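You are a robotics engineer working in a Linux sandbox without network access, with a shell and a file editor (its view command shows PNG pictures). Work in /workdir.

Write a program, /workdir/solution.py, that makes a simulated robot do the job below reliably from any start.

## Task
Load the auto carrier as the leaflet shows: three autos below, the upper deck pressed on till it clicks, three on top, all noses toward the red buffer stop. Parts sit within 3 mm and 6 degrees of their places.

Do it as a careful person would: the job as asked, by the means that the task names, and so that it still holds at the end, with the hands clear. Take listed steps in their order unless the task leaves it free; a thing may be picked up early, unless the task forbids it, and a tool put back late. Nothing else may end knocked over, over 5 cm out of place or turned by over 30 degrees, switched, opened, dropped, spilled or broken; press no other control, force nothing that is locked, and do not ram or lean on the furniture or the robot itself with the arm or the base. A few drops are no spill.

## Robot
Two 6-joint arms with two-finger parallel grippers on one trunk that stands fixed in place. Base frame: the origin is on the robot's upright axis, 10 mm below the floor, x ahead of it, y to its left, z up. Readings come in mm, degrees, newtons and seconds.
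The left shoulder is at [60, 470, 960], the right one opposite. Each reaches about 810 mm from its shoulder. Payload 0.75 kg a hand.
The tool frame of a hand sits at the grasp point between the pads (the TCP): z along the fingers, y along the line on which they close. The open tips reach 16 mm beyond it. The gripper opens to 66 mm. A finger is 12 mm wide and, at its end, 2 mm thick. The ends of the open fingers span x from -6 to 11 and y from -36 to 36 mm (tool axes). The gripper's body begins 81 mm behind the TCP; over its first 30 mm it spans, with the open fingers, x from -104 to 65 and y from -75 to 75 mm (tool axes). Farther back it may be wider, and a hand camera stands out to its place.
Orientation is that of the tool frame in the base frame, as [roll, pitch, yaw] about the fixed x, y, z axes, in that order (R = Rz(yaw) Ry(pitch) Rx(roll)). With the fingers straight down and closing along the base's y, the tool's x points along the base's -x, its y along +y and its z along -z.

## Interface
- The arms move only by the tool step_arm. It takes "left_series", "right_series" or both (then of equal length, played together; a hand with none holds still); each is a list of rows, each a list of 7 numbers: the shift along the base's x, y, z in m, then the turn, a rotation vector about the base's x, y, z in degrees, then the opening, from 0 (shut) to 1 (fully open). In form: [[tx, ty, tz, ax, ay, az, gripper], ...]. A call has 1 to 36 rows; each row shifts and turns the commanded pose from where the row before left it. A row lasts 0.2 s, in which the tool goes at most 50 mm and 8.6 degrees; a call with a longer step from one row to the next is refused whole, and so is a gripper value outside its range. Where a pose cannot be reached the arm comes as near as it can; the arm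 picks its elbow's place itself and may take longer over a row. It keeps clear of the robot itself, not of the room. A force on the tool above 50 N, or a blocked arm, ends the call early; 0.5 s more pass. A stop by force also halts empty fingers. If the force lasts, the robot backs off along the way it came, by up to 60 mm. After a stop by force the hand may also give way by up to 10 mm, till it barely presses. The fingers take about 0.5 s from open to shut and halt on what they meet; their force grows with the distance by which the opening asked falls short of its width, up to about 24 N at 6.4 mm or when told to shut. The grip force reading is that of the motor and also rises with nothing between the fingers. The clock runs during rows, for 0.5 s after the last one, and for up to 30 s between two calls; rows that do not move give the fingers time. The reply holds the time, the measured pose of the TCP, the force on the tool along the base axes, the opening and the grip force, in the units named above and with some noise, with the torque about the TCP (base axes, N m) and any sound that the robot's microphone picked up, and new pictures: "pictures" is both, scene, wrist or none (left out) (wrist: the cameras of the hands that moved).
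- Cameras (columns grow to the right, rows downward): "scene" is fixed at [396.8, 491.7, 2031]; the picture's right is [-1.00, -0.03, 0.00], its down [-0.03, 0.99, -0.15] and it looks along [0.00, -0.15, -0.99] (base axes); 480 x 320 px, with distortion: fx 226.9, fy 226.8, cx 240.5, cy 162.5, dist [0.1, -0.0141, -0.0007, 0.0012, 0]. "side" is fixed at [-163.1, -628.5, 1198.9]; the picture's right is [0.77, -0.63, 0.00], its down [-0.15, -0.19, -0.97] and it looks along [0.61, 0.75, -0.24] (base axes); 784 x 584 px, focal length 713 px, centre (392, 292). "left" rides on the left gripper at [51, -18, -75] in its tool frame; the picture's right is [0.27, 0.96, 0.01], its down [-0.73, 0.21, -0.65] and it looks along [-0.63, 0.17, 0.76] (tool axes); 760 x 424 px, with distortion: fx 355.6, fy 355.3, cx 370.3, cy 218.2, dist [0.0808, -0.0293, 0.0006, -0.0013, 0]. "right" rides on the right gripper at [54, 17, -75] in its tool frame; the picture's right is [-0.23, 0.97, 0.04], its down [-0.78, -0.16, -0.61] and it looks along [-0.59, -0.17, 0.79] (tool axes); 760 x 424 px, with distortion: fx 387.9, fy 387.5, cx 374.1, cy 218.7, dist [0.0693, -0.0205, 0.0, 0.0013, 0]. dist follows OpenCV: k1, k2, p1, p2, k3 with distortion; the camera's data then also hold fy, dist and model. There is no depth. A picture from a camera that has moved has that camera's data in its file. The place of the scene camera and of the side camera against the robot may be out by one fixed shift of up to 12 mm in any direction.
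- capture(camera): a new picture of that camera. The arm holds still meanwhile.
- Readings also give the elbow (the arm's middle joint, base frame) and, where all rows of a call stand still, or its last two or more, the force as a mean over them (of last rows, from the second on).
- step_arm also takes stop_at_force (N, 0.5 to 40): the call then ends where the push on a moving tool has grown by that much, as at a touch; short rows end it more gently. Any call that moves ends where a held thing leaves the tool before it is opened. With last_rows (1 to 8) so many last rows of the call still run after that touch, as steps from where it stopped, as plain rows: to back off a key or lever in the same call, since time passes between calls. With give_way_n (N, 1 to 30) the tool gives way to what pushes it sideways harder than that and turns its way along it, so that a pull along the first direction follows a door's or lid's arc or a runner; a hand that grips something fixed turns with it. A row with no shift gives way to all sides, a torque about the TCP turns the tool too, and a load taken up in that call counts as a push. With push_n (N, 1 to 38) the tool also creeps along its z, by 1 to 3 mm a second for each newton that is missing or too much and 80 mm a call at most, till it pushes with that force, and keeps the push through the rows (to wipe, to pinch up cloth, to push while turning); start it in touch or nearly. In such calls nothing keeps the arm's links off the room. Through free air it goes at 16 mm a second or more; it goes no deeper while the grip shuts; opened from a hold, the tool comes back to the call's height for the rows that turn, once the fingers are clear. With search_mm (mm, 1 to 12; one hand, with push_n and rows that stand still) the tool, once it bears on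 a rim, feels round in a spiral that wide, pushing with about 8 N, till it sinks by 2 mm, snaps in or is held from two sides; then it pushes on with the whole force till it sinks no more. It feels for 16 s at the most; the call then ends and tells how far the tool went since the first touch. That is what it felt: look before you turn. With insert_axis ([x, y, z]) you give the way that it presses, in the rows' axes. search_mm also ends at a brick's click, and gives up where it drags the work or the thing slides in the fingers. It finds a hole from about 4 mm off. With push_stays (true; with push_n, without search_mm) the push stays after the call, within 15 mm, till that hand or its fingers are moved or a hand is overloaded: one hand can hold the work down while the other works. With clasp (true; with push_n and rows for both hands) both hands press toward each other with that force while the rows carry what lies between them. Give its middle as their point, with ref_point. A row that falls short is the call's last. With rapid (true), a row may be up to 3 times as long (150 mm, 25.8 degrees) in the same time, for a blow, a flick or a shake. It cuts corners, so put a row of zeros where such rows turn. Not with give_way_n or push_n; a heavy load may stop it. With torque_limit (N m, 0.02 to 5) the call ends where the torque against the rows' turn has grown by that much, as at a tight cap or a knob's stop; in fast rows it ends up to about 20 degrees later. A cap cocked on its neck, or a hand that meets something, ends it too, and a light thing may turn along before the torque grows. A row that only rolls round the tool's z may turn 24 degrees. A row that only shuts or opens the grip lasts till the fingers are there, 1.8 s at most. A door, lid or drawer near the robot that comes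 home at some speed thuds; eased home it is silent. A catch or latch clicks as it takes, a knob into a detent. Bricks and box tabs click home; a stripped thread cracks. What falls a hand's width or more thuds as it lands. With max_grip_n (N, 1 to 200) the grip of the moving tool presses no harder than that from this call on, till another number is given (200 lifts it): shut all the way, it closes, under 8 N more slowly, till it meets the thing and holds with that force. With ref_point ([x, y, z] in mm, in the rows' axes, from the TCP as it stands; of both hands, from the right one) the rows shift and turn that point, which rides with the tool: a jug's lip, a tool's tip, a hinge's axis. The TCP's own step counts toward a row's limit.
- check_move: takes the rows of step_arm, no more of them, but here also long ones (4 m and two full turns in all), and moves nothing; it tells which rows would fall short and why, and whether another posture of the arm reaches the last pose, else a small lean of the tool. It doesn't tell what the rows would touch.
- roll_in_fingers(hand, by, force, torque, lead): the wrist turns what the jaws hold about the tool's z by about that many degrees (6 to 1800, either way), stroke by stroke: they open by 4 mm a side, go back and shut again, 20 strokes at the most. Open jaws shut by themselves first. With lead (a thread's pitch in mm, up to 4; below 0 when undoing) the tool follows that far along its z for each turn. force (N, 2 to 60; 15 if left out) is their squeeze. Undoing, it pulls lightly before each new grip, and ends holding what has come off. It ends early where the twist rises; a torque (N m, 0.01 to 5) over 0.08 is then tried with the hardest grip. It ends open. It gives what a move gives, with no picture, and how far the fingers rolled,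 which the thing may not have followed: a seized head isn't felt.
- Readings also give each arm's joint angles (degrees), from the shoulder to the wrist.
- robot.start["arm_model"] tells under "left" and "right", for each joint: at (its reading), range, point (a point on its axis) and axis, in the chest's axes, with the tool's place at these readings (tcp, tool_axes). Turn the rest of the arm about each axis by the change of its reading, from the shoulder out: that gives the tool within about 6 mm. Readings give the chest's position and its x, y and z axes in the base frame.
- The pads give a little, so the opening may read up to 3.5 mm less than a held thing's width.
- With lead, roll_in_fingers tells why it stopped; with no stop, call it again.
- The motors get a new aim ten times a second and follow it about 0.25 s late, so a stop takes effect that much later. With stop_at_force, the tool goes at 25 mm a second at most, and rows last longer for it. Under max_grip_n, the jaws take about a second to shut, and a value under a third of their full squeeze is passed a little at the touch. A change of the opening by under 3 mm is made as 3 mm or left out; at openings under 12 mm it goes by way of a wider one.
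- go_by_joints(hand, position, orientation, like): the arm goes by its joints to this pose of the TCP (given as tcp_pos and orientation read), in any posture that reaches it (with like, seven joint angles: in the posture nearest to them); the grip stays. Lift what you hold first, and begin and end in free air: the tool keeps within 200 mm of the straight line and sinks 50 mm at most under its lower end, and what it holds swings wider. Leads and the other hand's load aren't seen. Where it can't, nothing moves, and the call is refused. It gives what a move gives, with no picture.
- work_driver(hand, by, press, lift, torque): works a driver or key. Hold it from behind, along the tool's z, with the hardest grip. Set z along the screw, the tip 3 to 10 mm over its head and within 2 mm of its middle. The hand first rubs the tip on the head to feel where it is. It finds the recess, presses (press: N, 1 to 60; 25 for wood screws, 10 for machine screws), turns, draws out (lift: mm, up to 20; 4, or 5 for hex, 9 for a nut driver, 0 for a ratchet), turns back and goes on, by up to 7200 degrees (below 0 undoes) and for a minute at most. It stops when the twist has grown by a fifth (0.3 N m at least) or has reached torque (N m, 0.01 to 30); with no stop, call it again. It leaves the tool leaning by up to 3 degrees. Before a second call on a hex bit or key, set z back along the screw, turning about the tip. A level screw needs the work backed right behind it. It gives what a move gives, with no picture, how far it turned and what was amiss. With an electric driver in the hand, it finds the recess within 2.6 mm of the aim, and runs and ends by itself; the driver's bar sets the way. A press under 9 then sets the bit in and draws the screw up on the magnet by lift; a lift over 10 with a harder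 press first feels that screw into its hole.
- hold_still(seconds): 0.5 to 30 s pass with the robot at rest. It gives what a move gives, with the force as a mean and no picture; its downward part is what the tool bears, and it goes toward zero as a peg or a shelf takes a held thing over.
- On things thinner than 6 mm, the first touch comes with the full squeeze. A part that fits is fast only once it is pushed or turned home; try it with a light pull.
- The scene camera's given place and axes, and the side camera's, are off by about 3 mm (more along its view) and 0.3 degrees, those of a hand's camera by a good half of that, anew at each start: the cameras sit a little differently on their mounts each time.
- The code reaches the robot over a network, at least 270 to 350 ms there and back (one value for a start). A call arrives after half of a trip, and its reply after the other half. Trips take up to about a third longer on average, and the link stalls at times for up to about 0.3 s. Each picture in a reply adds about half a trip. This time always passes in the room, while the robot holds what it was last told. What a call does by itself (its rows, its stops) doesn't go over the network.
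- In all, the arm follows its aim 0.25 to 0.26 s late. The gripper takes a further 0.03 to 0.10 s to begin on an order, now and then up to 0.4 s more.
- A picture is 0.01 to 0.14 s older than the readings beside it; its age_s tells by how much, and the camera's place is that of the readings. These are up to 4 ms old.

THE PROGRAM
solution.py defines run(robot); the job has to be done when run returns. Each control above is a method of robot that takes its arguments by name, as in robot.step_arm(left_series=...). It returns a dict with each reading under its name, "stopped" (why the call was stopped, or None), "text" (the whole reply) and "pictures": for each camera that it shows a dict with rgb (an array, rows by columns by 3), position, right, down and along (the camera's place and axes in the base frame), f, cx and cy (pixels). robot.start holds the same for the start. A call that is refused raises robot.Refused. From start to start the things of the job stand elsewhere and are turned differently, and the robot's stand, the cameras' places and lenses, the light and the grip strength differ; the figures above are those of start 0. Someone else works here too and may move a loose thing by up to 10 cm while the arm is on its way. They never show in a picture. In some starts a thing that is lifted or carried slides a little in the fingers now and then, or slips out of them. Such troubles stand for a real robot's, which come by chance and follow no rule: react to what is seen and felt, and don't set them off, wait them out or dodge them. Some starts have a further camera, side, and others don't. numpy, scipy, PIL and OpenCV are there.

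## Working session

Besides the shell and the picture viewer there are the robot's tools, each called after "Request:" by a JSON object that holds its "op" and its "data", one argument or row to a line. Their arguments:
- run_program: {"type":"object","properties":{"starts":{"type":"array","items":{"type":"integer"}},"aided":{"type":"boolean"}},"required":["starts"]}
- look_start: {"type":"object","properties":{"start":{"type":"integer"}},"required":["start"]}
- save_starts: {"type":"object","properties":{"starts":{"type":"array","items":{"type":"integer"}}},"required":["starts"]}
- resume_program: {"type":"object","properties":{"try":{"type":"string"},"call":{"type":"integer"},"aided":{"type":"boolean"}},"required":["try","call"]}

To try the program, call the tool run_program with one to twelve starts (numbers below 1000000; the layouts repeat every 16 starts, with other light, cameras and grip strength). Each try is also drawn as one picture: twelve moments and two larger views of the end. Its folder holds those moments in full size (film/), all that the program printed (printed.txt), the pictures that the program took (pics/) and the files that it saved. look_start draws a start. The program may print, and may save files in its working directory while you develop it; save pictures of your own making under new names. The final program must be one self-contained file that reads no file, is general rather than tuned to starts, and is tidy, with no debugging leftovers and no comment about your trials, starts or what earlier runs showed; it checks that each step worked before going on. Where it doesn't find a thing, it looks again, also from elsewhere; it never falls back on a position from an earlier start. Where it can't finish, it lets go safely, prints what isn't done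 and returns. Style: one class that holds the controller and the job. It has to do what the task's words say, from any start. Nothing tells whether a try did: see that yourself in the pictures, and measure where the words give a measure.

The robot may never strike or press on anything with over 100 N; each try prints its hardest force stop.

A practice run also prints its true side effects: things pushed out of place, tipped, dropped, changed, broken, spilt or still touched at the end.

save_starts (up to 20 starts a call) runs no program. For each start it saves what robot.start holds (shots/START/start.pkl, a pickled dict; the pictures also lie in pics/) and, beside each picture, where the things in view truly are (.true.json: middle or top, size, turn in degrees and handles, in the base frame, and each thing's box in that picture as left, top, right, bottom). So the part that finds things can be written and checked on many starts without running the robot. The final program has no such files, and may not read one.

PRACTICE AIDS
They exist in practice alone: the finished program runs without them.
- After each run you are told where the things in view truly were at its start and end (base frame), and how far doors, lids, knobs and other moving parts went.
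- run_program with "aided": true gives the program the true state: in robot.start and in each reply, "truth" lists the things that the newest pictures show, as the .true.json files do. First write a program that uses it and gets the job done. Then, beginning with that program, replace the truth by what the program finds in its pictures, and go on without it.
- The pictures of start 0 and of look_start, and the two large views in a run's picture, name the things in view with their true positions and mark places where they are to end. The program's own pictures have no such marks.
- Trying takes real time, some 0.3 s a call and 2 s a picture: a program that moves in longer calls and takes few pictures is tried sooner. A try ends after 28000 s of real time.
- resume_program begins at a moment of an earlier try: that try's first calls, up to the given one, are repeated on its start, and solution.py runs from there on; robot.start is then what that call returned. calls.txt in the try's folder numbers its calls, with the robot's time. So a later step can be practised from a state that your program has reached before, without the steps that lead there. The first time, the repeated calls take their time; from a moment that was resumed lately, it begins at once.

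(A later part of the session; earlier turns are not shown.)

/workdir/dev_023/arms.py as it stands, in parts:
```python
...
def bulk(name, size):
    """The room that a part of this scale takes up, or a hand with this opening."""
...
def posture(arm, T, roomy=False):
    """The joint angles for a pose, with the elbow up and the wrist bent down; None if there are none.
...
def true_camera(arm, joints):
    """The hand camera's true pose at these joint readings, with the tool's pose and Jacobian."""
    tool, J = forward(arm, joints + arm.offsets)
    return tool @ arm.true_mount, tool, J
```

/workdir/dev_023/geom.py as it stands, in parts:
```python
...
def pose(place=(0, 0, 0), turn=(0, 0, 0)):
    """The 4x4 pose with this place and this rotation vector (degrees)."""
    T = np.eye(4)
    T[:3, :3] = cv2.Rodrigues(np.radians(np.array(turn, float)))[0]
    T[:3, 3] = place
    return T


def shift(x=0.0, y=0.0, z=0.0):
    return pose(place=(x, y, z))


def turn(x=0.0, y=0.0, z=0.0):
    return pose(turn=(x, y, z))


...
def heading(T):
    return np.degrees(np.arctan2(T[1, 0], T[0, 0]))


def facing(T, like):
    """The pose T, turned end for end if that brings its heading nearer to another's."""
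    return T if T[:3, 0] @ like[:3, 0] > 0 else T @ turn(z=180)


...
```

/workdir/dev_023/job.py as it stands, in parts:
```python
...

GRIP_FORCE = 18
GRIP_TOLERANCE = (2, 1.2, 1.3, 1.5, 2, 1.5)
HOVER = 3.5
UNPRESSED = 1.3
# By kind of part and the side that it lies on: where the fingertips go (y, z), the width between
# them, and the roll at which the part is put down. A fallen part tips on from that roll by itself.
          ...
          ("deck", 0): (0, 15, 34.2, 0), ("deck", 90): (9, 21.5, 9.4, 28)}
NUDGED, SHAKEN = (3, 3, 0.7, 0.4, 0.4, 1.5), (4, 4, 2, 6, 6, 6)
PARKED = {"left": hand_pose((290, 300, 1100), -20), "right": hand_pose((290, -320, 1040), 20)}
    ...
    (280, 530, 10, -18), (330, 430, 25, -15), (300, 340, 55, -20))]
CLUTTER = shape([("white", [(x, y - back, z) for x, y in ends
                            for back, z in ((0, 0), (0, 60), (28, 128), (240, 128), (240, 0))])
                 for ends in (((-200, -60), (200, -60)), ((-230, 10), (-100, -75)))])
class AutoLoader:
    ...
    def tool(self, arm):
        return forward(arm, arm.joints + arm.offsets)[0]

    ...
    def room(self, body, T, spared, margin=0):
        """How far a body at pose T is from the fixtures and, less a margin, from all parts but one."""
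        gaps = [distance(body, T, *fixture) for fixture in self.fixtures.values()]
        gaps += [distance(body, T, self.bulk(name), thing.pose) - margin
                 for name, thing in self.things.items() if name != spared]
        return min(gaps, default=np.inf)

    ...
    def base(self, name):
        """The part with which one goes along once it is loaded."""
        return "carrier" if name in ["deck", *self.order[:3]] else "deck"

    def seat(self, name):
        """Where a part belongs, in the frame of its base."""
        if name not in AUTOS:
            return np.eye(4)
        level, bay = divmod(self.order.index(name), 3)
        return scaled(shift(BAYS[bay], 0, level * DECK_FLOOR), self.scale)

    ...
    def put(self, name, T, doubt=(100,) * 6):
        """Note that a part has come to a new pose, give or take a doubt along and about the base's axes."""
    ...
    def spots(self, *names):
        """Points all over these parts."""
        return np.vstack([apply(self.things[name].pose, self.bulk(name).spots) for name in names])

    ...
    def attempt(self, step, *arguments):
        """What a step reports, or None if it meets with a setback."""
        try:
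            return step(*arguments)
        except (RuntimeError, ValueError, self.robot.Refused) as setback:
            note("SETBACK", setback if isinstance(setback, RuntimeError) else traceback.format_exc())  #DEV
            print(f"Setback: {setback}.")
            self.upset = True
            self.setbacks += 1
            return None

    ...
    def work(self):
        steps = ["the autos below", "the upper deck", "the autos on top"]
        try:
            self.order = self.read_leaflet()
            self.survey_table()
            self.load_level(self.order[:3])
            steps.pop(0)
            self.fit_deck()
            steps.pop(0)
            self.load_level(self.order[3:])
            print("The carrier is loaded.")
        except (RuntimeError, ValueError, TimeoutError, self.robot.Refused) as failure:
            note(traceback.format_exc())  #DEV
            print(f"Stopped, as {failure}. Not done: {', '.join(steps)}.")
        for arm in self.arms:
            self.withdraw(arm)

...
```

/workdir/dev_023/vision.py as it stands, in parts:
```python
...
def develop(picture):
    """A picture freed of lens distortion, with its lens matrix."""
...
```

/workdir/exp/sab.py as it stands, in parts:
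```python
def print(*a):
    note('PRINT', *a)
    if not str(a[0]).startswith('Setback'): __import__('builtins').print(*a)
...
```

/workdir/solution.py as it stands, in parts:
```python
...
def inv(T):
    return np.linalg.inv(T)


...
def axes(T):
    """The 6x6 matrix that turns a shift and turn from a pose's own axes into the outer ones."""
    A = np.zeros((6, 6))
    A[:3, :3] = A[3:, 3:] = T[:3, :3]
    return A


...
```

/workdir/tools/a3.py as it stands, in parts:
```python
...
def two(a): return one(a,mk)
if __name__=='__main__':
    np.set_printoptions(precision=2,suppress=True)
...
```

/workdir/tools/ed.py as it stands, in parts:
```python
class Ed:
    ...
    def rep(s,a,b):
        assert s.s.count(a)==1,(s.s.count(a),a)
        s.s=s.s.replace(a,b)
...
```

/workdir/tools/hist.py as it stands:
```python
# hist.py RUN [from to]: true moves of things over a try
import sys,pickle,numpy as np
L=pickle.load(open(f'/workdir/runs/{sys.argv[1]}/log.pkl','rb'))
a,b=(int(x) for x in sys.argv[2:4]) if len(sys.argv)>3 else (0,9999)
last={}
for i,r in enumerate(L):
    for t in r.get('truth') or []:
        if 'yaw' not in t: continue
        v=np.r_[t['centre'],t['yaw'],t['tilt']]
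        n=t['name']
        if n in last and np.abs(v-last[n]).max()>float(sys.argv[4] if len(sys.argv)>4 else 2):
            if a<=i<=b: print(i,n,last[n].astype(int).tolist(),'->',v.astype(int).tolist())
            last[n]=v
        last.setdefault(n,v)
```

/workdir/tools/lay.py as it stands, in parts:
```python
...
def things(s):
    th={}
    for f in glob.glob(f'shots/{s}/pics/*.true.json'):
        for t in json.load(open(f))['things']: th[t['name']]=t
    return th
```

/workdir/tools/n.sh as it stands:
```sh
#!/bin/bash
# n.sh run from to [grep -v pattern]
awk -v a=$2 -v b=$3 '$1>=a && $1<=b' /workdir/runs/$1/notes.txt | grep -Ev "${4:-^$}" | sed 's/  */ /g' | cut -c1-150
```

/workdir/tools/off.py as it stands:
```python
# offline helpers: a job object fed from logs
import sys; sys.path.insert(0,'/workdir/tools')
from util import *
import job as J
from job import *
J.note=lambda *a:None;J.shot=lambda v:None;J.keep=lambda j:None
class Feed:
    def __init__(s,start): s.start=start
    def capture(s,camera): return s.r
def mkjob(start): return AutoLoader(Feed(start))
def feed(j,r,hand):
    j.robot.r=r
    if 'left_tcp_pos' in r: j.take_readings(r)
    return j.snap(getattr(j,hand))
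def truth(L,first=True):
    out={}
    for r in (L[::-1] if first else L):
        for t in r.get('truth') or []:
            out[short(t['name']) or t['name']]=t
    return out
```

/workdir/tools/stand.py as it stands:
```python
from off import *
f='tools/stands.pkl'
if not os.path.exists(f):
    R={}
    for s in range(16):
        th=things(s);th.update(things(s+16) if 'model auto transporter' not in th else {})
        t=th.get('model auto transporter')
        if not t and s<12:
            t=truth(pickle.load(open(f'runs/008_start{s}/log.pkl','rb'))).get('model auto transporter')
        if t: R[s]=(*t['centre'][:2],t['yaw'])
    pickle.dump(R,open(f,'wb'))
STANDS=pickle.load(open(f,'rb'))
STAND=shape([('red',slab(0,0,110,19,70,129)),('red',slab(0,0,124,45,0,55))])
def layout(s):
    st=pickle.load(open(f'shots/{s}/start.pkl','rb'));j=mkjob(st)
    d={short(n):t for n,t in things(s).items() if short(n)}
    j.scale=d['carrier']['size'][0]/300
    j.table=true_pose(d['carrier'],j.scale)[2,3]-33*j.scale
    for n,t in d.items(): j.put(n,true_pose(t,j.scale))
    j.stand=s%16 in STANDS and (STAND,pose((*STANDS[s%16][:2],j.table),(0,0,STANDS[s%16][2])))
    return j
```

```bash
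cd /workdir && export OMP_NUM_THREADS=1 OPENBLAS_NUM_THREADS=1 && tools/n.sh 023_start72 188 226 drive | grep -v "PRINT\|relay" | cut -c1-120 | head -24; echo; tools/n.sh 023_start74 215 270 drive | grep -v "PRINT\|relay" | cut -c1-120| head -44; python3 tools/hist.py 023_start72 180 226 2 | grep -v model;  python3 tools/hist.py 023_start74 215 270 2 | grep -v model; python3 tools/dv.py 023_start72:203,205 023_start74:252,254
```

```text
190 see deck 3 0.84 0.79 744 [ 0.65 -0.02 -0.53 0.15 -0.57 0.15] 
190 pick left blue 5.58 side 0 roll (0, 0) [ 0. -0. 4.49] lean -25.00 36
192 see blue 12 0.72 0.72 117 [ 7.21 4.35 -0.44 -0.27 1.35 0.4 ] 
194 see blue 2 0.76 0.60 170 [ 0.19 1.21 1.04 0.68 -1.11 -0.14] 
198 gripped 21.90 23.39 [-0.72 0.01 5.21]
200 hold 19 0.61 0.43 108 [-2.07 0.22 0.88 -0.29 0.79 -0.89]
200 see deck 1 0.20 0.37 17 [ 0.2 0.03 -0.02 0. 0.01 -0.26] 
203 hold 19 0.50 0.42 89 [ 0.01 0.18 0.11 -0.1 0.07 -0.66]
203 see deck 1 0.08 0.37 7 [ 0.37 -1.33 0.24 -0.05 0.03 -0.23] 
203 SETBACK the deck is not where it was
205 see deck 69 0.82 0.74 441 [392. 155. 839.] 
207 hold 19 0.59 0.42 105 [ 0.45 -0.12 0.18 0.09 -0.08 0.53]
207 see deck 1 0.87 0.72 80 [-0.88 -0.36 0.93 -0.36 -0.17 0.11] 
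210 hold 19 0.58 0.41 103 [-0.09 0.19 -0. 0.16 0.09 -0.6 ]
210 see deck 1 0.75 0.47 68 [-0.22 0.07 0.45 -0.07 -0.09 0.15] 
210 miss [ 0.39 -0.44 2.24 0.39 -0.08 2.26]
211 miss [ 0.1 -0.09 -1.43 0.1 -0.09 -1.4 ]
215 see blue 2 0.87 0.81 183 [ 0.76 0.48 -1.41 1.92 -1.81 0.2 ] 
215 see deck 1 0.78 0.54 169 [ 0.48 -0.2 0.35 0.19 -0.05 0.07] 
215 seated? blue [ 0.43 -0.29 0.89 -2.18 -1.57 0.27]
218 see white 2 0.89 0.82 210 [ 0.82 -0.64 -0.49 0.08 -0.29 0.15] 
218 see teal 1 0.74 0.61 180 [ 0.59 -1.01 -0.41 -0.91 -0.37 0.12] 
218 pick right white 0.30 side 0 roll (0, 0) [0. 0. 3.23] lean 10.00 36
220 see white 2 0.90 0.87 302 [ 0.03 -0.5 0.23 1.13 -1.36 -0.17] 

215 text heard: snap
215 push 23 [ 3.35 -1.79 -1.56 -0.69 -1.05 0.44]
219 see deck 3 0.88 0.76 897 [-0.01 -0.09 -0.94 0.42 0.35 -0.01] 
219 pick left blue 5.13 side 0 roll (-4, 0) [ 8. -0.28 6.48] lean 34.90 35
222 see blue 2 0.82 0.72 180 [-0.35 0.65 -1.32 -1.61 -0.39 0.79] 
224 see blue 2 0.75 0.65 172 [ 0.26 0.19 -0.46 1.1 -2.28 0.57] 
227 gripped 21.00 21.72 [ 8.79 -0.37 5.25]
230 hold 1 0.82 0.63 122 [-0.05 -0.25 -0.04 0.06 0.2 0.9 ]
230 see deck 1 0.80 0.67 196 [-0.15 0.26 -0.83 0.12 0.35 -0.02] 
234 hold 1 0.78 0.63 113 [-0.05 0.01 0.33 0.1 0.38 -0. ]
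234 see deck 1 0.78 0.61 185 [ 0.1 0.45 -0.39 0.14 -0.01 0.04] 
234 miss [-0.31 -0.28 3.41 -0.31 -0.31 3.73]
235 miss [ 0.8 -0.21 -0.76 0.8 -0.1 -0.72]
239 see blue 2 0.77 0.77 177 [ 0.14 -0.84 -0.07 1.79 -4.67 -0.81] 
239 see deck 1 0.89 0.76 622 [-0.4 0.23 0.16 0.49 0.14 -0.1 ] 
239 seated? blue [ 0.1 -0.57 2.46 -1.46 -4.59 -0.82]
242 see blue 2 0.72 0.79 152 [-0.66 1.13 0.49 1.98 -0.08 1.77] 
242 see deck 1 0.87 0.73 319 [-0.4 -0.02 0. -0.26 -0.25 -0.06] 
242 seated? blue [ 0. -1.09 1.98 -0.85 -3.83 -0.06]
244 see blue 2 0.71 0.74 190 [ 0.23 0.14 2.72 -1.54 -1.94 0.77] 
244 see deck 1 0.72 0.70 225 [ 0.39 -0.28 0.37 -0.19 0.2 -0.1 ] 
244 seated? blue [ 0.04 -1.51 2.58 -1.82 -4.04 0.27]
244 pick left blue 1.88 side 0 roll (2, -2) [0. 0.14 3.85] lean 9.99 35
246 see blue 2 0.71 0.66 144 [-0.79 -0.22 -3.25 -1.31 2.32 -0.77] 
248 see blue 2 0.62 0.71 126 [-0.55 0.4 -1.63 0.74 2.54 0. ] 
251 gripped 29.20 21.72 [-0.33 0.14 3.96]
252 SETBACK the fingers missed the blue van
252 seated? blue [-0.25 -0.58 -0.26 -0.88 -1.38 -0.25]
255 see teal 1 0.86 0.68 330 [ 1.11 0.52 -0.6 0.64 -0.48 0.13] 
255 see white 2 0.77 0.79 286 [ 0.49 0.5 0.08 0.28 -0.77 0.14] 
255 pick right white 2.75 side 0 roll (2, 0) [0. 0.14 3.92] lean 9.99 35
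257 see white 2 0.91 0.92 299 [ 0.52 -0.43 -0.17 0.15 -0.71 -0.19] 
259 see white 2 0.81 0.89 274 [ 0.32 -0.18 -0.52 0.13 -0.39 0.06] 
262 gripped 20.40 21.73 [0.25 0.17 3.06]
264 hold 1 0.66 0.75 199 [ 0.25 -0.03 0.74 -0.65 -0.13 0.37]
270 pick left white 0.93 side 0 roll (-2, 0) [ 0. -0.14 4.27] lean 14.99 35
187 upper deck [394, 156, 861, -83, 1] -> [393, 156, 858, -83, 0]Traceback (most recent call last):
  File "/workdir/tools/dv.py", line 29, in <module>
    v=develop(list(reply(run,c)['pictures'].values())[0]);ims.append(label(drawn(v,logs(run)[1][c][1],k,k>1),f'{run[9:]}:{c}'))
              ~~~~~~~~~~~~~~~~~~~~~~~~~~~~~~~~~~~~~~~^^^
IndexError: list index out of range
```

```bash
cd /workdir && export OMP_NUM_THREADS=1 OPENBLAS_NUM_THREADS=1 && tools/n.sh 023_start78 190 240 drive | grep -v "PRINT\|relay" | grep -E "deck|pick" | cut -c1-120; python3 tools/hist.py 023_start74 228 256 0.9 | grep -v white; tools/n.sh 023_start70 195 262 drive | grep -E "seated|pick|miss|gripped" | cut -c1-120; python3 tools/hist.py 023_start70 200 262 0.9 | grep -v orange | cut -c1-100; python3 tools/dv.py 023_start72:200,203 023_start78:228,230 023_start74:239,248
```

```text
193 see deck 3 0.93 0.81 965 [ 0.23 -0.05 -1.04 0.61 -0.09 0.06] 
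196 pick right blue 1.53 side 0 roll (0, 0) [ 0. -0. 4.44] lean 25.00 34
212 pick left blue 0.31 side 0 roll (0, 0) [0. 0. 3.2] lean 10.00 34
225 see deck 1 0.76 0.45 19 [ 0.07 0.77 0.05 -0.04 0.02 -0.04] 
228 see deck 1 0.49 0.39 37 [-0.3 0.9 -0.27 -0.04 -0.07 0.05] 
228 SETBACK the deck is not where it was
230 see deck 69 0.90 0.79 595 [466. 224. 840.] 
232 see deck 1 0.96 0.49 34 [ 0.02 0.25 0. -0.02 -0. 0.06] 
235 see deck 1 0.48 0.41 29 [-0.43 0.26 -0.79 0.1 -0.39 0.16] 
237 see deck 1 0.49 0.46 39 [-0.43 0.28 -0.87 0.11 -0.42 0.15] 
228 blue model van [477, -74, 815, 134, 0] -> [399, -22, 873, 23, 15]
229 blue model van [399, -22, 873, 23, 15] -> [449, 115, 897, 39, 1]
231 blue model van [449, 115, 897, 39, 1] -> [445, 116, 883, 38, 1]
232 blue model van [445, 116, 883, 38, 1] -> [446, 116, 875, 38, 1]
233 blue model van [446, 116, 875, 38, 1] -> [445, 115, 875, 38, 1]
235 blue model van [445, 115, 875, 38, 1] -> [446, 116, 871, 38, 1]
236 red model coupe [445, 115, 845, 38, 1] -> [444, 117, 845, 38, 1]
236 orange model wagon [502, 159, 846, 38, 1] -> [502, 160, 846, 38, 1]
236 yellow model pickup [559, 204, 846, 38, 1] -> [558, 205, 846, 38, 1]
236 blue model van [446, 116, 871, 38, 1] -> [444, 116, 868, 38, 1]
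236 upper deck [502, 160, 850, -142, 1] -> [501, 161, 851, -142, 1]
237 red model coupe [444, 117, 845, 38, 1] -> [445, 116, 845, 38, 1]
237 orange model wagon [502, 160, 846, 38, 1] -> [502, 159, 846, 38, 1]
237 yellow model pickup [558, 205, 846, 38, 1] -> [558, 204, 846, 38, 1]
237 blue model van [444, 116, 868, 38, 1] -> [445, 115, 867, 38, 1]
237 upper deck [501, 161, 851, -142, 1] -> [501, 160, 850, -142, 1]
251 auto carrier [502, 160, 822, 38, 1] -> [501, 161, 822, 38, 2]
251 red model coupe [445, 116, 845, 38, 1] -> [444, 117, 845, 38, 2]
251 orange model wagon [502, 159, 846, 38, 1] -> [501, 161, 846, 38, 2]
251 yellow model pickup [558, 204, 846, 38, 1] -> [558, 205, 846, 38, 2]
251 blue model van [445, 115, 867, 38, 1] -> [443, 117, 868, 38, 2]
251 upper deck [501, 160, 850, -142, 1] -> [501, 161, 851, -142, 2]
252 auto carrier [501, 161, 822, 38, 2] -> [501, 160, 822, 38, 1]
252 red model coupe [444, 117, 845, 38, 2] -> [444, 117, 845, 38, 1]
252 orange model wagon [501, 161, 846, 38, 2] -> [501, 160, 846, 38, 1]
252 yellow model pickup [558, 205, 846, 38, 2] -> [558, 204, 846, 38, 1]
252 blue model van [443, 117, 868, 38, 2] -> [444, 116, 867, 38, 1]
252 upper deck [501, 161, 851, -142, 2] -> [501, 160, 850, -142, 1]
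196 seated? blue [-0.16 0.38 -0.29 -2.21 0.19 1.02]
196 pick left white 3.38 side 0 roll (-4, 0) [ 0. -0.28 5.68] lean 24.93 34
203 gripped 19.10 20.56 [ 0.2 -0.33 4.85]
209 miss [ 0.17 -0.13 3.74 0.17 -0.02 3.95]
210 miss [ 1.21 -0.17 -1.48 1.21 -0.19 -1.52]
214 seated? white [ 0.14 1.68 0.6 -9.23 -0.15 0.25]
216 seated? white [-0.1 2.18 0.97 -9.68 -0.67 0.17]
218 seated? white [ -0.14 1.61 1.1 -10.08 -0.71 0.08]
218 pick left white 0.89 side 0 roll (2, 0) [-0. 0.11 3.98] lean 9.99 34
227 gripped 19.10 20.57 [-0.64 0.05 5.41]
232 miss [ 0.77 -0.34 2.25 0.77 -0.28 2.12]
233 miss [ 1.15 -0.92 -0.48 1.15 -0.86 -0.66]
237 seated? white [ -0.57 -3.8 1.3 -10.01 -0.08 1.19]
239 seated? white [-0.36 -3.67 1.39 -9.98 -0.14 1.23]
241 seated? white [ 0.23 -3.75 1.82 -10.38 -0.16 1.31]
241 pick left white 2.89 side 0 roll (8, 0) [0. 0.56 5.67] lean 9.90 34
248 gripped 19.50 20.57 [-0.03 0.63 5.18]
253 miss [-0.2 -0.19 2.13 -0.2 -0.18 2.24]
254 miss [ 0.31 -0.54 -2.32 0.31 -0.56 -2.23]
258 seated? white [ 0.59 -0.53 -0.68 -0.75 0.08 0.27]
258 pick left orange 4.66 side 0 roll (4, -2) [0. 0.28 6.43] lean 34.90 34
203 white model coupe [512, 40, 813, 72, 0] -> [511, 40, 813, 71, 0]
204 white model coupe [511, 40, 813, 71, 0] -> [477, 172, 867, -151, 2]
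205 white model coupe [477, 172, 867, -151, 2] -> [416, 366, 895, -151, 1]
207 white model coupe [416, 366, 895, -151, 1] -> [415, 368, 878, -152, 1]
208 white model coupe [415, 368, 878, -152, 1] -> [416, 369, 871, -152, 1]
210 white model coupe [416, 369, 871, -152, 1] -> [415, 369, 865, -152, 1]
211 auto carrier [417, 369, 819, -152, 1] -> [420, 364, 819, -150, 1]
211 red model coupe [478, 401, 842, -152, 1] -> [479, 398, 842, -150, 1]
211 teal model wagon [417, 369, 842, -152, 1] -> [420, 363, 842, -150, 1]
211 yellow model pickup [357, 337, 841, -152, 1] -> [362, 329, 841, -150, 1]
211 blue model van [477, 401, 864, -151, 1] -> [478, 398, 864, -149, 1]
211 white model coupe [415, 369, 865, -152, 1] -> [417, 367, 865, -152, 11]
211 upper deck [417, 369, 846, 28, 1] -> [420, 364, 846, 30, 1]
227 auto carrier [420, 364, 819, -150, 1] -> [419, 366, 820, -150, 2]
227 red model coupe [479, 398, 842, -150, 1] -> [478, 400, 842, -150, 2]
227 teal model wagon [420, 363, 842, -150, 1] -> [419, 366, 842, -150, 2]
227 yellow model pickup [362, 329, 841, -150, 1] -> [360, 332, 841, -150, 2]
227 blue model van [478, 398, 864, -149, 1] -> [477, 401, 863, -150, 2]
227 white model coupe [417, 367, 865, -152, 11] -> [418, 366, 865, -152, 8]
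227 upper deck [420, 364, 846, 30, 1] -> [419, 366, 846, 30, 2]
228 auto carrier [419, 366, 820, -150, 2] -> [419, 365, 819, -150, 1]
228 red model coupe [478, 400, 842, -150, 2] -> [478, 398, 842, -150, 1]
228 teal model wagon [419, 366, 842, -150, 2] -> [419, 365, 842, -150, 1]
228 yellow model pickup [360, 332, 841, -150, 2] -> [360, 331, 841, -150, 1]
228 blue model van [477, 401, 863, -150, 2] -> [478, 399, 864, -150, 1]
228 white model coupe [418, 366, 865, -152, 8] -> [415, 370, 895, -152, 3]
228 upper deck [419, 366, 846, 30, 2] -> [419, 365, 846, 30, 1]
230 white model coupe [415, 370, 895, -152, 3] -> [416, 370, 877, -151, 2]
231 white model coupe [416, 370, 877, -151, 2] -> [416, 369, 869, -152, 2]
232 white model coupe [416, 369, 869, -152, 2] -> [415, 369, 869, -152, 2]
233 white model coupe [415, 369, 869, -152, 2] -> [415, 370, 866, -152, 2]
234 white model coupe [415, 370, 866, -152, 2] -> [417, 368, 865, -149, 12]
248 blue model van [478, 399, 864, -150, 1] -> [478, 398, 864, -150, 1]
248 white model coupe [417, 368, 865, -149, 12] -> [417, 368, 865, -148, 11]
249 blue model van [478, 398, 864, -150, 1] -> [478, 399, 864, -150, 1]
249 white model coupe [417, 368, 865, -148, 11] -> [416, 366, 894, -150, 1]
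251 white model coupe [416, 366, 894, -150, 1] -> [418, 365, 876, -150, 1]
252 white model coupe [418, 365, 876, -150, 1] -> [419, 365, 869, -150, 1]
254 white model coupe [419, 365, 869, -150, 1] -> [418, 365, 865, -150, 1]
255 white model coupe [418, 365, 865, -150, 1] -> [418, 365, 863, -150, 1]
```

View /workdir/view/a.png

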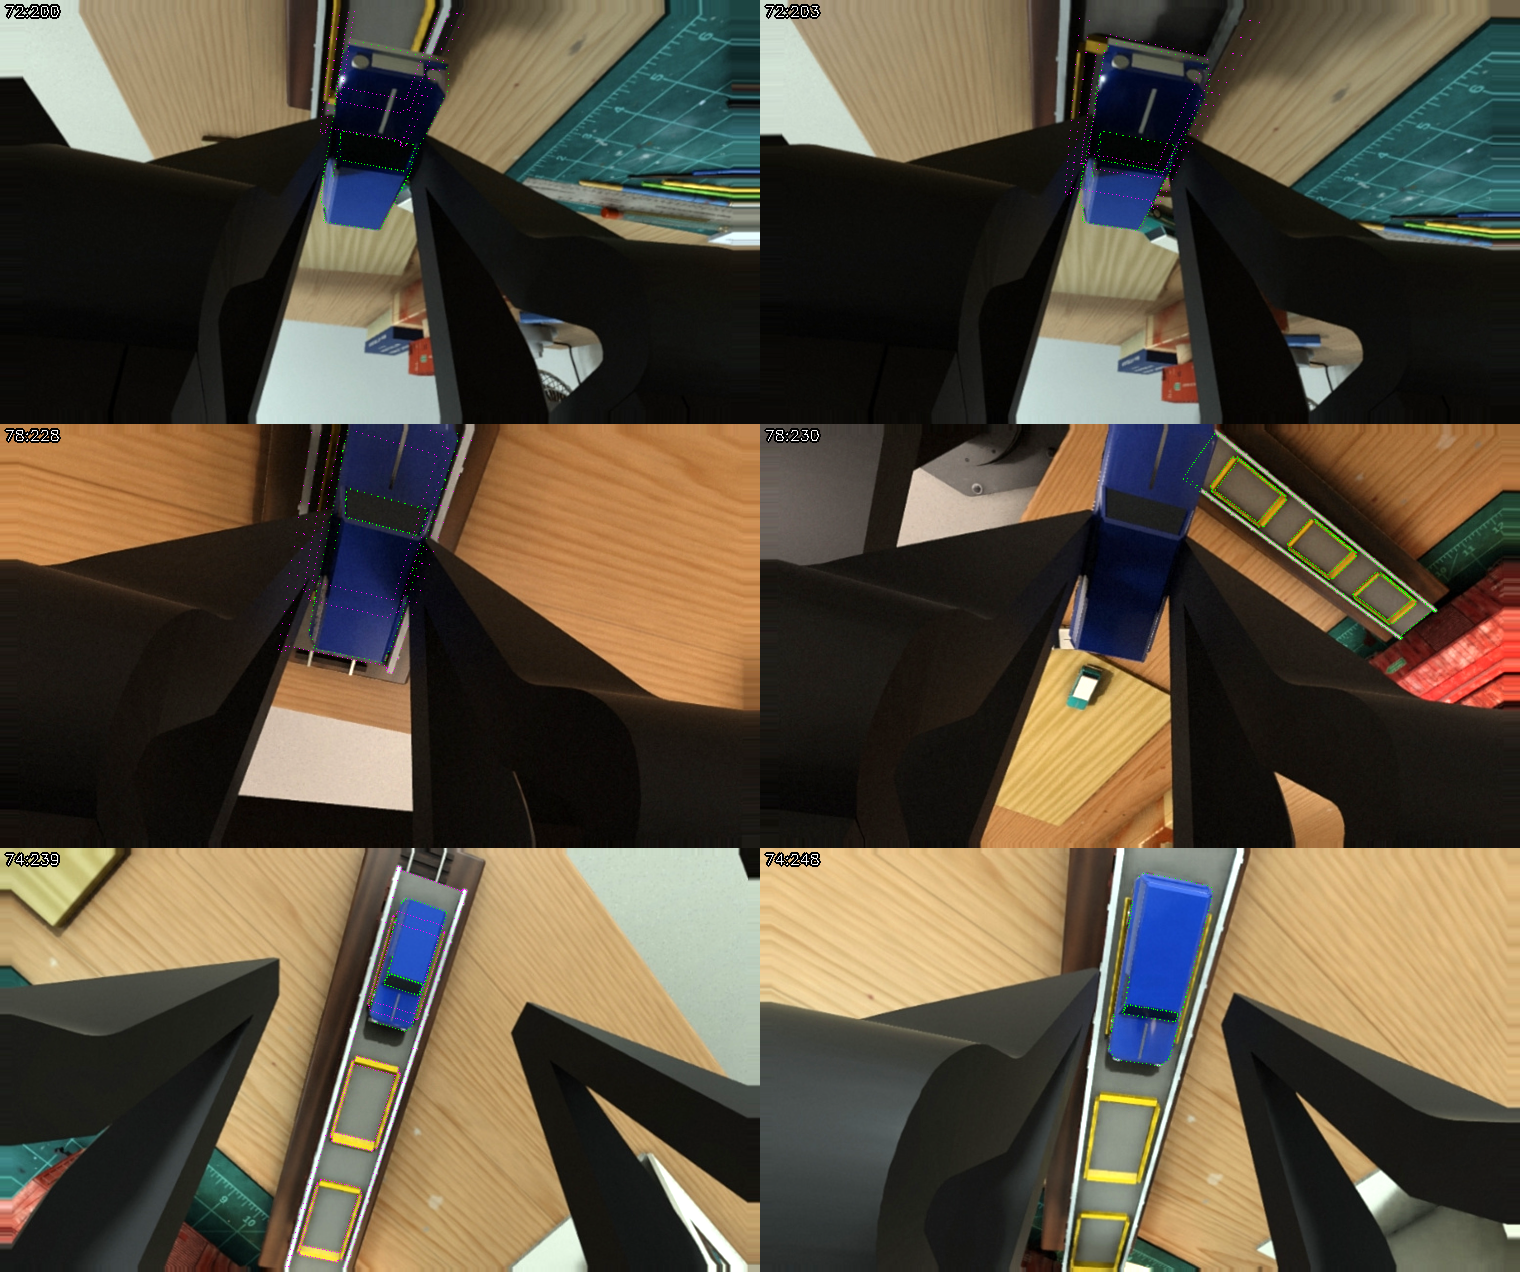

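```bash
cd /workdir && cat tools/p3.py; python3 - <<'E'
import sys; sys.path.insert(0,'/workdir/tools')
from stand import *
for s in range(16):
    th=things(s);c=th['auto carrier'];b=th.get('board of autos');d=th.get('upper deck');x=th.get('long model boxcar')
    f=lambda t:'%4d %4d %4d'%(*t['centre'][:2],t['yaw']) if t else '-'
    print(s,'|',f(c),'%.2f'%(c['size'][0]/300),'|',f(b),'|',f(d),'|',f(x))
E
```

```text
from stand import *
for s in range(16):
    j=layout(s)
    j.fixtures["clutter"] = CLUTTER, facing(j.things["deck"].pose, turn(z=90))
    C=j.things['carrier'].pose;c=lambda p:'%.0f'%p[0].cost if p else '-'
    a=j.plan(j.left,'deck',j.takes(j.left,'deck'),[C,C@turn(z=180)]);b=j.plan_handover()
    print(s,'deck',c(a),c(b),'bays',*[c(j.plan(j.left,'red',j.grips('red'),[U@shift(x,0,z)])) for U in (C,C@turn(z=180)) for z in (2,24) for x in BAYS],'takes',*[c(j.takes(j.right,n)) for n in AUTOS])
0 |  455  221 -134 1.07 |  468  -82  -81 |  544 -156  -71 |  619  303  -79
1 |  538  337 -103 0.94 |  439  -27  -85 |  500    0   93 |  671  282  -97
2 |  468  168  -94 1.03 |  511 -157  -80 |  572 -147  100 |  654  193  -79
3 |  518  285  -75 1.00 |  558  -93  -86 |  625  -61   99 |  672  284  -75
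4 |  413  278  162 0.93 |  390  -80 -101 |  453  -78   78 | -
5 |  474  223  145 0.99 |  529  -93  -81 |  587  -83   99 |  656  284  -78
6 |  417  370 -152 0.94 |  504  -60  -93 |  567  -37   93 |  606  375  -77
7 |  447  225  107 1.01 |  474 -145  -87 |  543 -175  104 |  624  193  -82
8 |  393  156   97 1.08 |  440 -189  -76 |  517 -227  -81 |  593  172  -85
9 |  468  260  106 0.97 |  517  -99  -80 |  571  -90  105 |  635  306  -79
10 |  501  160   38 1.00 |  524 -175  -82 |  578 -192   93 |  676  174  -84
11 |  450  283 -105 1.07 |  420  -65  -93 |  501  -34   78 | -
12 |  491  179 -127 0.98 |  456 -138  -81 |  516 -129   99 |  691  164  -98
13 |  466  274   -3 1.03 |  409 -170  -95 |  494 -115 -105 |  640  200  -94
14 |  468  225   -5 0.96 |  398 -120  -96 |  482  -59 -117 |  642  217  -98
15 |  543  137   21 0.99 |  449 -136 -107 |  514 -156 -114 | -
```

```bash
cd /workdir && export OMP_NUM_THREADS=1 OPENBLAS_NUM_THREADS=1 && cat > tools/p5.py <<'E'
# dry runs of the whole job (ideal arms and sight) on synthetic layouts
import sys; sys.path.insert(0,'/workdir/tools')
from stand import *
import time,traceback
J.traceback=traceback;J.print=lambda *a:None
def dry(seed):
    rng=np.random.default_rng(seed);s=rng.integers(16);j=layout(s);b=things(s)['board of autos']
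    B0=pose((*b['centre'][:2],0),(0,0,b['yaw']));P0={n:t.pose for n,t in j.things.items()}
    while True:
        cx,cy=rng.uniform(385,560),rng.uniform(120,380);w=rng.uniform(-17,17);d=rng.uniform(280,440)
        bx=cx+d*np.sin(np.radians(w))+rng.uniform(-50,30)
        if not 380<bx<570: continue
        B=pose((bx,cy-d*np.cos(np.radians(w)),0),(0,0,-90+w+rng.uniform(-8,8)))
        if not -200<B[1,3]<-15: continue
        for n,T in P0.items(): j.put(n,B@inv(B0)@T)
        j.put('carrier',pose((cx,cy,P0['carrier'][2,3]),(0,0,rng.uniform(-180,180))))
        if j.room(j.bulk('carrier'),j.things['carrier'].pose,'carrier')>25: break
    C=j.things['carrier'].pose;D=j.things['deck'].pose
    j.ground=ConvexHull(j.spots(*j.things)[:,:2]).equations
    j.fixtures["clutter"] = CLUTTER, facing(j.things["deck"].pose, turn(z=90))
    v=develop(j.robot.start['pictures']['left']);v.clear[:]=0;v.pose=true_camera(j.left,j.left.joints)[0];v.fits=[]
    out=[]
    def drive(arm,*goals,pace=0,free=True,swing=60):
        for g in goals:
            q=posture(arm,g)
            if q is None or np.abs(q-arm.joints).max()>swing: raise RuntimeError(f'{arm.hand} does not reach '+'<'.join(f.name for f in traceback.extract_stack()[-2:-5:-1]))
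            arm.joints=q
        if arm.held: j.put(arm.held,j.tool(arm)@arm.hold)
        else: arm.width=arm.opening
        return {'stopped':None}
    def send(arm,steps,**k):
        if 'push_n' in k: j.clicked=True;j.put('deck',j.things['deck'].pose@shift(z=-1.3))
    def sight(view,name,radius=0):
        t=j.things[name];t.sightings.append(Record(eye=t.pose[:3,3]+(0,0,100)));return t.pose
    pick,place,set_down=j.pick,j.place,j.set_down
    def pk(arm,name,job):
        out.append('%s:%s%s'%(arm.hand[0],name[:3],'(%d)'%job.cost if job.cost>9 else ''));j.w=job.width-1;pick(arm,name,job)
    def so(arm,o): arm.opening=o;arm.width=o or j.w
    def pl(arm,h):
        n=arm.held;place(arm,h);j.put(n,j.things[j.base(n)].pose@j.seat(n)@shift(z=1.3*(n=='deck')))
    def sd(arm,spot):
        n=arm.held;set_down(arm,spot);j.put(n,pose((*spot[:2,3],j.table+3),(0,0,heading(spot))))
    def nt(*a):
        if a[0]=='SETBACK': out.append('!'+str(a[1])[-70:])
    J.note=nt
    j.drive,j.send,j.sight,j.pick,j.set_opening,j.place,j.set_down=drive,send,sight,pk,so,pl,sd
    j.snap=lambda a:v;j.check_hold=lambda v:None;j.survey_table=lambda:None
    j.read_leaflet=lambda:['red','orange','yellow','blue','white','teal']
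    for a in j.arms: a.joints=posture(a,PARKED[a.hand])
    j.work()
    o=[x for i,x in enumerate(out) if x not in out[:i] or x[0]!='!']
    print(seed,'OK' if len(j.loaded)==7 else 'FAIL','C %d %d %d D %d %d %d'%(*C[:2,3],heading(C),*D[:2,3],heading(D)),' '.join(o[:22]),flush=True)
    return j
if __name__=='__main__':
    for s in eval(sys.argv[1]): dry(s)
E
time (timeout 560 python3 tools/p5.py 'range(0,40)' > /tmp/a1 2>&1 & timeout 560 python3 tools/p5.py 'range(40,80)' > /tmp/a2 2>&1; wait); cat /tmp/a1 /tmp/a2 | wc -l; head -3 /tmp/a1; cat /tmp/a1 /tmp/a2 | grep -E "FAIL|!|\(|Error" | cut -c1-260
```

```text
88
Traceback (most recent call last):
  File "/workdir/dev/job.py", line 947, in attempt
    return step(*arguments)
Traceback (most recent call last):
KeyError: 'carrier'
Traceback (most recent call last):
AttributeError: 'Feed' object has no attribute 'Refused'
Traceback (most recent call last):
AttributeError: 'Feed' object has no attribute 'Refused'
Traceback (most recent call last):
KeyError: 'carrier'
Traceback (most recent call last):
AttributeError: 'Feed' object has no attribute 'Refused'
Traceback (most recent call last):
AttributeError: 'Feed' object has no attribute 'Refused'
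real	0m0.600s
user	0m0.876s
sys	0m0.121s
```

```bash
cd /workdir && export OMP_NUM_THREADS=1 OPENBLAS_NUM_THREADS=1 && sed -i 's/^    j.work()/    j.robot.Refused=ZeroDivisionError;j.last_seen=dict(P0)\n    j.work()/' tools/p5.py
time (timeout 540 python3 tools/p5.py 'range(0,40)' > /tmp/a1 2>&1 & timeout 540 python3 tools/p5.py 'range(40,80)' > /tmp/a2 2>&1; wait); cat /tmp/a1 /tmp/a2 | wc -l; head -3 /tmp/a1; cat /tmp/a1 /tmp/a2 | grep -E "FAIL|!|\(|Error" | cut -c1-260 | head -40
```

```text
51
0 OK C 491 309 128 D 603 -67 -106 l:red r:ora l:ora r:yel l:yel r:dec l:dec r:blu l:blu r:whi l:whi r:tea l:tea
1 OK C 494 321 -14 D 545 -132 105 r:red l:red l:ora r:yel l:yel r:dec l:dec r:blu l:blu r:whi l:whi l:tea
2 OK C 411 232 65 D 510 -34 -86 l:red r:ora l:ora r:yel l:yel l:dec l:blu r:whi l:whi l:tea
9 OK C 435 276 150 D 575 -70 111 r:red l:red r:ora l:ora r:yel l:yel r:dec(11) l:dec r:blu l:blu r:whi l:whi r:tea l:tea
14 OK C 448 302 77 D 582 -54 106 r:red l:red r:ora l:ora r:yel l:yel r:dec(11) l:dec l:blu l:whi r:tea l:tea
43 OK C 531 259 179 D 596 -219 -88 r:red l:red r:ora l:ora r:yel l:yel r:dec l:dec l:blu r:whi l:whi r:tea(9) l:tea
45 OK C 477 318 34 D 612 50 -95 l:red r:ora l:ora r:yel l:yel r:dec(43) l:dec r:blu l:blu l:whi l:tea
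49 OK C 488 221 178 D 543 -236 -71 r:red l:red l:ora(9) r:yel l:yel r:dec l:dec r:blu l:blu l:whi r:tea l:tea
51 OK C 526 310 -124 D 592 -19 97 r:red l:red r:ora l:ora r:yel l:yel r:dec(12) l:dec l:blu l:whi r:tea l:tea
real	9m0.016s
user	17m51.841s
sys	0m0.428s
```

```bash
cd /workdir && export OMP_NUM_THREADS=1 OPENBLAS_NUM_THREADS=1 && (nohup python3 tools/p5.py 'range(80,260)' > /tmp/a3 2>&1 &) ; python3 tools/build.py final; sed -n 1,125p solution.py; sed -n 3,107p dev/leaflet.py
```

```text
"""Loads the model auto carrier as its leaflet shows: three autos below, the upper deck, three on top.

The hand cameras read the leaflet and find the parts, by laying models of them on the pictures.
All sightings together also tell how the arms differ from their readings, how large the parts are
and how high the table is. The left arm loads; the right one brings it what it cannot take itself.
Each part is looked at in its seat, and is taken up again if it does not sit right.

Lengths are in mm, angles in degrees and forces in N. Poses are 4x4 matrices.
"""

from functools import cache
from itertools import permutations, product
from types import SimpleNamespace as Record

import cv2
import numpy as np
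from scipy.spatial import ConvexHull
from scipy.spatial.transform import Rotation


# ----------------------------------------------------------------- poses

def pose(place=(0, 0, 0), turn=(0, 0, 0)):
    """The 4x4 pose with this place and this rotation vector (degrees)."""
    T = np.eye(4)
    T[:3, :3] = cv2.Rodrigues(np.radians(np.array(turn, float)))[0]
    T[:3, 3] = place
    return T


def shift(x=0.0, y=0.0, z=0.0):
    return pose(place=(x, y, z))


def turn(x=0.0, y=0.0, z=0.0):
    return pose(turn=(x, y, z))


def inv(T):
    return np.linalg.inv(T)


def apply(T, points):
    return np.asarray(points, float) @ T[:3, :3].T + T[:3, 3]


def twist(T):
    """A pose as six numbers: its place and its rotation vector."""
    return np.append(T[:3, 3], np.degrees(cv2.Rodrigues(T[:3, :3])[0]))


def gap(A, B):
    """The shift and the turn, both in base axes, that lead from pose A to pose B."""
    return np.append(B[:3, 3] - A[:3, 3], np.degrees(cv2.Rodrigues(B[:3, :3] @ A[:3, :3].T)[0]))


def moved(T, step):
    """The pose T after a shift and a turn that are given in base axes."""
    return pose(T[:3, 3] + step[:3], step[3:]) @ scaled(T, 0)


def scaled(T, factor):
    """The same pose with its place in other units."""
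    T = T.copy()
    T[:3, 3] *= factor
    return T


def slid(T, eye, height):
    """The pose T, shifted along the line of sight from an eye to this height."""
    ray = eye - T[:3, 3]
    return shift(*ray * (height - T[2, 3]) / ray[2]) @ T


def in_line(A, B):
    """Whether two poses in a camera's frame lie well apart on one line of sight."""
    return norm(gap(A, scaled(B, A[2, 3] / B[2, 3]))[:3]) < 5 and abs(A[2, 3] - B[2, 3]) > 7


def lever(reach):
    """The 6x6 matrix that carries a small shift and turn over to a point this far away."""
    x, y, z = np.radians(reach)
    A = np.eye(6)
    A[:3, 3:] = [[0, z, -y], [-z, 0, x], [y, -x, 0]]
    return A


def axes(T):
    """The 6x6 matrix that turns a shift and turn from a pose's own axes into the outer ones."""
    A = np.zeros((6, 6))
    A[:3, :3] = A[3:, 3:] = T[:3, :3]
    return A


def heading(T):
    return np.degrees(np.arctan2(T[1, 0], T[0, 0]))


def facing(T, like):
    """The pose T, turned end for end if that brings its heading nearer to another's."""
    return T if T[:3, 0] @ like[:3, 0] > 0 else T @ turn(z=180)


def tilt(T):
    return np.degrees(np.arccos(np.clip(T[2, 2], -1, 1)))


def side_of(T):
    """The quarter turn by which a pose is most nearly rolled over about its length."""
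    return 90 * round(np.degrees(np.arctan2(T[2, 1], T[2, 2])) / 90)


def around(place, radius):
    """A level grid of points around a place."""
    return place + radius / 2 * np.array([(x, y, 0) for x, y in product(range(-2, 3), repeat=2)])


def amended(record, **changes):
    return Record(**vars(record) | changes)


def norm(v):
    return np.linalg.norm(v, axis=-1)


# ----------------------------------------------------------- the leaflet

PAGE = np.array([402.0, 293.0])
PAGE_LEAN = 30.0
DRAWINGS = [
    (0.35, [(14, 6), (287, 6), (287, 25), (14, 25)]),
    (0.80, [(15, 106), (24, 90), (36, 89), (130, 112), (121, 128)]),
    (0.45, [(143, 115), (152, 97), (164, 97), (259, 119), (249, 136)]),
    (0.45, [(271, 119), (280, 101), (301, 100), (388, 122), (379, 140)]),
    (0.70, [(287, 84), (292, 76), (373, 92), (369, 101)]),
    (0.40, [(15, 248), (36, 222), (116, 239), (130, 252), (121, 270)]),
    (0.80, [(143, 226), (166, 201), (243, 216), (259, 231), (249, 249)]),
    (0.35, [(268, 161), (388, 161), (388, 173), (268, 173)]),
    (0.75, [(271, 217), (388, 217), (388, 245), (271, 245)]),
]
# Where the page shows the auto of each bay: the lower ones, then the upper ones, rearmost first.
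DRAWN_AUTOS = [[(175, 84)], [(201, 89)], [(227, 95)],
               [(47, 210), (301, 231)], [(73, 216), (329, 231)], [(98, 221), (357, 231)]]
DRAWN_TINTS = {"red": (0.20, 0.12), "orange": (0.13, 0.16), "yellow": (0.12, 0.32),
               "teal": (-0.06, 0.02), "blue": (-0.09, -0.35), "white": (0.02, 0.06)}


def page_pattern(cell):
    """How dark the page's print is, in cells of this size (mm)."""
    page = np.zeros(PAGE[::-1].astype(int), np.float32)
    for darkness, corners in DRAWINGS:
        cv2.fillPoly(page, [np.int32(corners)], darkness)
    for spots in DRAWN_AUTOS:
        cv2.ellipse(page, spots[0], (11, 5), 11, 0, 360, 0.6, -1)
    return cv2.resize(page, None, fx=1 / cell, fy=1 / cell, interpolation=cv2.INTER_AREA)


def unfold(view, H, size, cell):
    """The colours of a plane that H (mm to pixels) maps into the picture, and where it is seen."""
    H = H @ [[cell, 0, cell / 2], [0, cell, cell / 2], [0, 0, 1]]
    rgb, seen = (cv2.warpPerspective(image, H, size, flags=cv2.WARP_INVERSE_MAP | cv2.INTER_LINEAR)
                 for image in (view.smooth + 2, view.clear.astype(np.float32)))
    return rgb, (seen > 0.99).astype(np.float32)


def flatten(view, H, size, cell):
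    """How much darker than the paper around it each cell of such a plane is, and where it is seen."""
    rgb, seen = unfold(view, H, size, cell)
    grey = rgb.mean(2) + 1
    return 1 - grey / cv2.morphologyEx(grey, cv2.MORPH_CLOSE, np.ones((2 * int(22 / cell) + 1,) * 2)), seen


def correlation(image, seen, pattern):
    """At each place, how well a pattern fits the seen part of an image, weighted by how much of it is seen."""
    def over(a, b):
        return cv2.filter2D(a, -1, b / b.size, borderType=cv2.BORDER_CONSTANT)

    flat = np.ones_like(pattern)
    n = np.maximum(over(seen, flat), 0.01)
    a, b = over(image * seen, flat) / n, over(seen, pattern) / n
    spread = (over(image ** 2 * seen, flat) / n - a ** 2 + 0.003) * (over(seen, pattern ** 2) / n - b ** 2 + 0.003)
    return (over(image * seen, pattern) / n - a * b) * np.sqrt(n / np.abs(spread))


def page_pose(view, H):
    """The pose of the page's top left corner in the camera's frame, and how far (mm) H departs from it."""
    points = np.array([(x, y, 0) for x in (0.2, 0.5, 0.8) for y in (0.2, 0.8)]) * [*PAGE, 0]
    _, spin, place = cv2.solvePnP(points, cv2.perspectiveTransform(points[None, :, :2], H), view.K, None)
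    T = pose(place.ravel(), np.degrees(spin.ravel()))
    return T, np.abs(cv2.perspectiveTransform(project(view, apply(T, points))[None], inv(H)) - points[:, :2]).max()


def find_page(view):
    """The homography from the leaflet's page (mm) to the picture, or None."""
    coarse, fine, guesses = page_pattern(5), page_pattern(2), []
    for turned, distance in product(range(-30, 91, 10), np.geomspace(110, 520, 17)):
        R = (inv(view.pose) @ turn(z=heading(view.pose) - 180 - turned) @ turn(x=-90 - PAGE_LEAN))[:3, :3]
        middle = distance * R[2, :2] / max(R[2, 2], 0.5)
        H = view.K @ R @ np.c_[np.eye(3, 2), [*(middle - (400, 300)), distance]]
        _, score, _, at = cv2.minMaxLoc(correlation(*flatten(view, H, (160, 120), 5), coarse))
        guesses.append((score, H @ np.c_[np.eye(3, 2), [*(5 * np.array(at) - PAGE / 2), 1]]))
    for _, H in sorted(guesses, key=lambda guess: -guess[0])[:4]:
        try:
            for blur in (21, 11, 7):
                darkness, seen = flatten(view, H, fine.shape[::-1], 2)
                score, warp = cv2.findTransformECC(fine, darkness, np.eye(3, dtype=np.float32),
                                                   cv2.MOTION_HOMOGRAPHY, (3, 30, 1e-4),
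                                                   cv2.erode(seen, np.ones((5, 5))).astype(np.uint8), blur)
                H = H @ np.diag([2, 2, 1]) @ warp @ np.diag([0.5, 0.5, 1])
            if score > 0.8 and seen.mean() > 0.4 and page_pose(view, H)[1] < 4:
                return H
        except cv2.error:
            continue
    return None


def drawn_autos(view, H):
    """For each drawn auto in view: its bay, and how unlike each auto's its colour is."""
    rgb, seen = unfold(view, H, PAGE.astype(int), 1)
    strengths = np.geomspace(0.4, 3, 15)[:, None]
    tints = np.array([DRAWN_TINTS[name] for name in AUTOS])
    for bay, spots in enumerate(DRAWN_AUTOS):
        for x, y in spots:
            if seen[y - 7:y + 8, x - 14:x + 15].all():
                around = np.s_[y - 25:y + 26, x - 20:x + 21]
                paper = np.percentile(rgb[around][seen[around] > 0], 88, axis=0)
                red, green, blue = np.log(rgb[y - 4:y + 5, x - 11:x + 12].mean((0, 1)) / paper)
                tint = np.array([red - green, (red + green) / 2 - blue])
                apart = norm(tint - strengths[:, None] * tints) / (0.012 + 0.08 * norm(tint))
                yield bay, np.minimum((apart ** 2 + (np.log(strengths) / 0.5) ** 2).min(0), 16)
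```

```bash
cd /workdir && export OMP_NUM_THREADS=1 OPENBLAS_NUM_THREADS=1 && python3 - <<'E'
import sys; sys.path.insert(0,'tools')
from ed import Ed
with Ed('dev/job.py') as e:
    e.rep('except (RuntimeError, ValueError, self.robot.Refused) as setback','except (*TROUBLES, self.robot.Refused) as setback')
    e.rep('except (RuntimeError, ValueError, TimeoutError, self.robot.Refused) as failure','except (*TROUBLES, TimeoutError, self.robot.Refused) as failure')
    e.rep('''GRIP_FORCE = 18
GRIP_TOLERANCE = (2, 1.2, 1.3, 1.5, 2, 1.5)
HOVER = 3.5
UNPRESSED = 1.3
''','''TROUBLES = (RuntimeError, ValueError, KeyError, cv2.error)
GRIP_FORCE = 18
GRIP_TOLERANCE = (2, 1.2, 1.3, 1.5, 2, 1.5)
# How high above its seat a part is aimed for its release, and how high the deck stands till it is pressed home.
HOVER, UNPRESSED = 3.5, 1.3
''')
    e.rep('''NUDGED, SHAKEN = ''','''# How far a touched part, and an auto that rides on it, may have moved: along and about the base's axes.
NUDGED, SHAKEN = ''')
    e.rep('''CLUTTER = shape''','''# The space behind the deck where other things may stand. The hands keep out of it.
CLUTTER = shape''')
E
python3 tools/build.py final; awk 'length>120 {print FILENAME": "FNR": "length}' solution.py; grep -c DEV solution.py; python3 - <<'E'
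import ast,builtins,re
src=open('/workdir/solution.py').read();t=ast.parse(src)
defs=[n.name for n in ast.walk(t) if isinstance(n,(ast.FunctionDef,ast.ClassDef))]
stored={n.id for n in ast.walk(t) if isinstance(n,ast.Name) and isinstance(n.ctx,ast.Store)}|{a.arg for a in ast.walk(t) if isinstance(a,ast.arg)}|set(defs)|{(a.asname or a.name) for a in ast.walk(t) if isinstance(a,ast.alias)}|{h.name for h in ast.walk(t) if isinstance(h,ast.ExceptHandler)}
loaded={n.id for n in ast.walk(t) if isinstance(n,ast.Name) and isinstance(n.ctx,ast.Load)}
attrs={n.attr for n in ast.walk(t) if isinstance(n,ast.Attribute) and isinstance(n.ctx,ast.Load)}
print('undefined',loaded-stored-set(dir(builtins)))
print('unused defs',[d for d in defs if d not in loaded|attrs])
print('unused names',stored-loaded-set(defs))
print('unused attrs',{n.attr for n in ast.walk(t) if isinstance(n,ast.Attribute) and isinstance(n.ctx,ast.Store)}-attrs)
print('unused fields',{k.arg for n in ast.walk(t) if isinstance(n,ast.Call) and getattr(n.func,'id','')=='Record' for k in n.keywords}-attrs)
for f in ast.walk(t):
    if isinstance(f,ast.FunctionDef):
        s={n.id for n in ast.walk(f) if isinstance(n,ast.Name) and isinstance(n.ctx,ast.Store)}|{a.arg for a in f.args.args}
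        l={n.id for n in ast.walk(f) if isinstance(n,ast.Name) and isinstance(n.ctx,ast.Load)}
        if s-l-{'_'}: print(f.name,s-l-{'_'})
E
wc -l /tmp/a3; grep -E "FAIL|!|Error" /tmp/a3 | cut -c1-260
```

```text
0
undefined set()
unused defs ['run', '__init__']
unused names {None, '_'}
unused attrs set()
unused fields {None}
tool {'self'}
7 /tmp/a3
```

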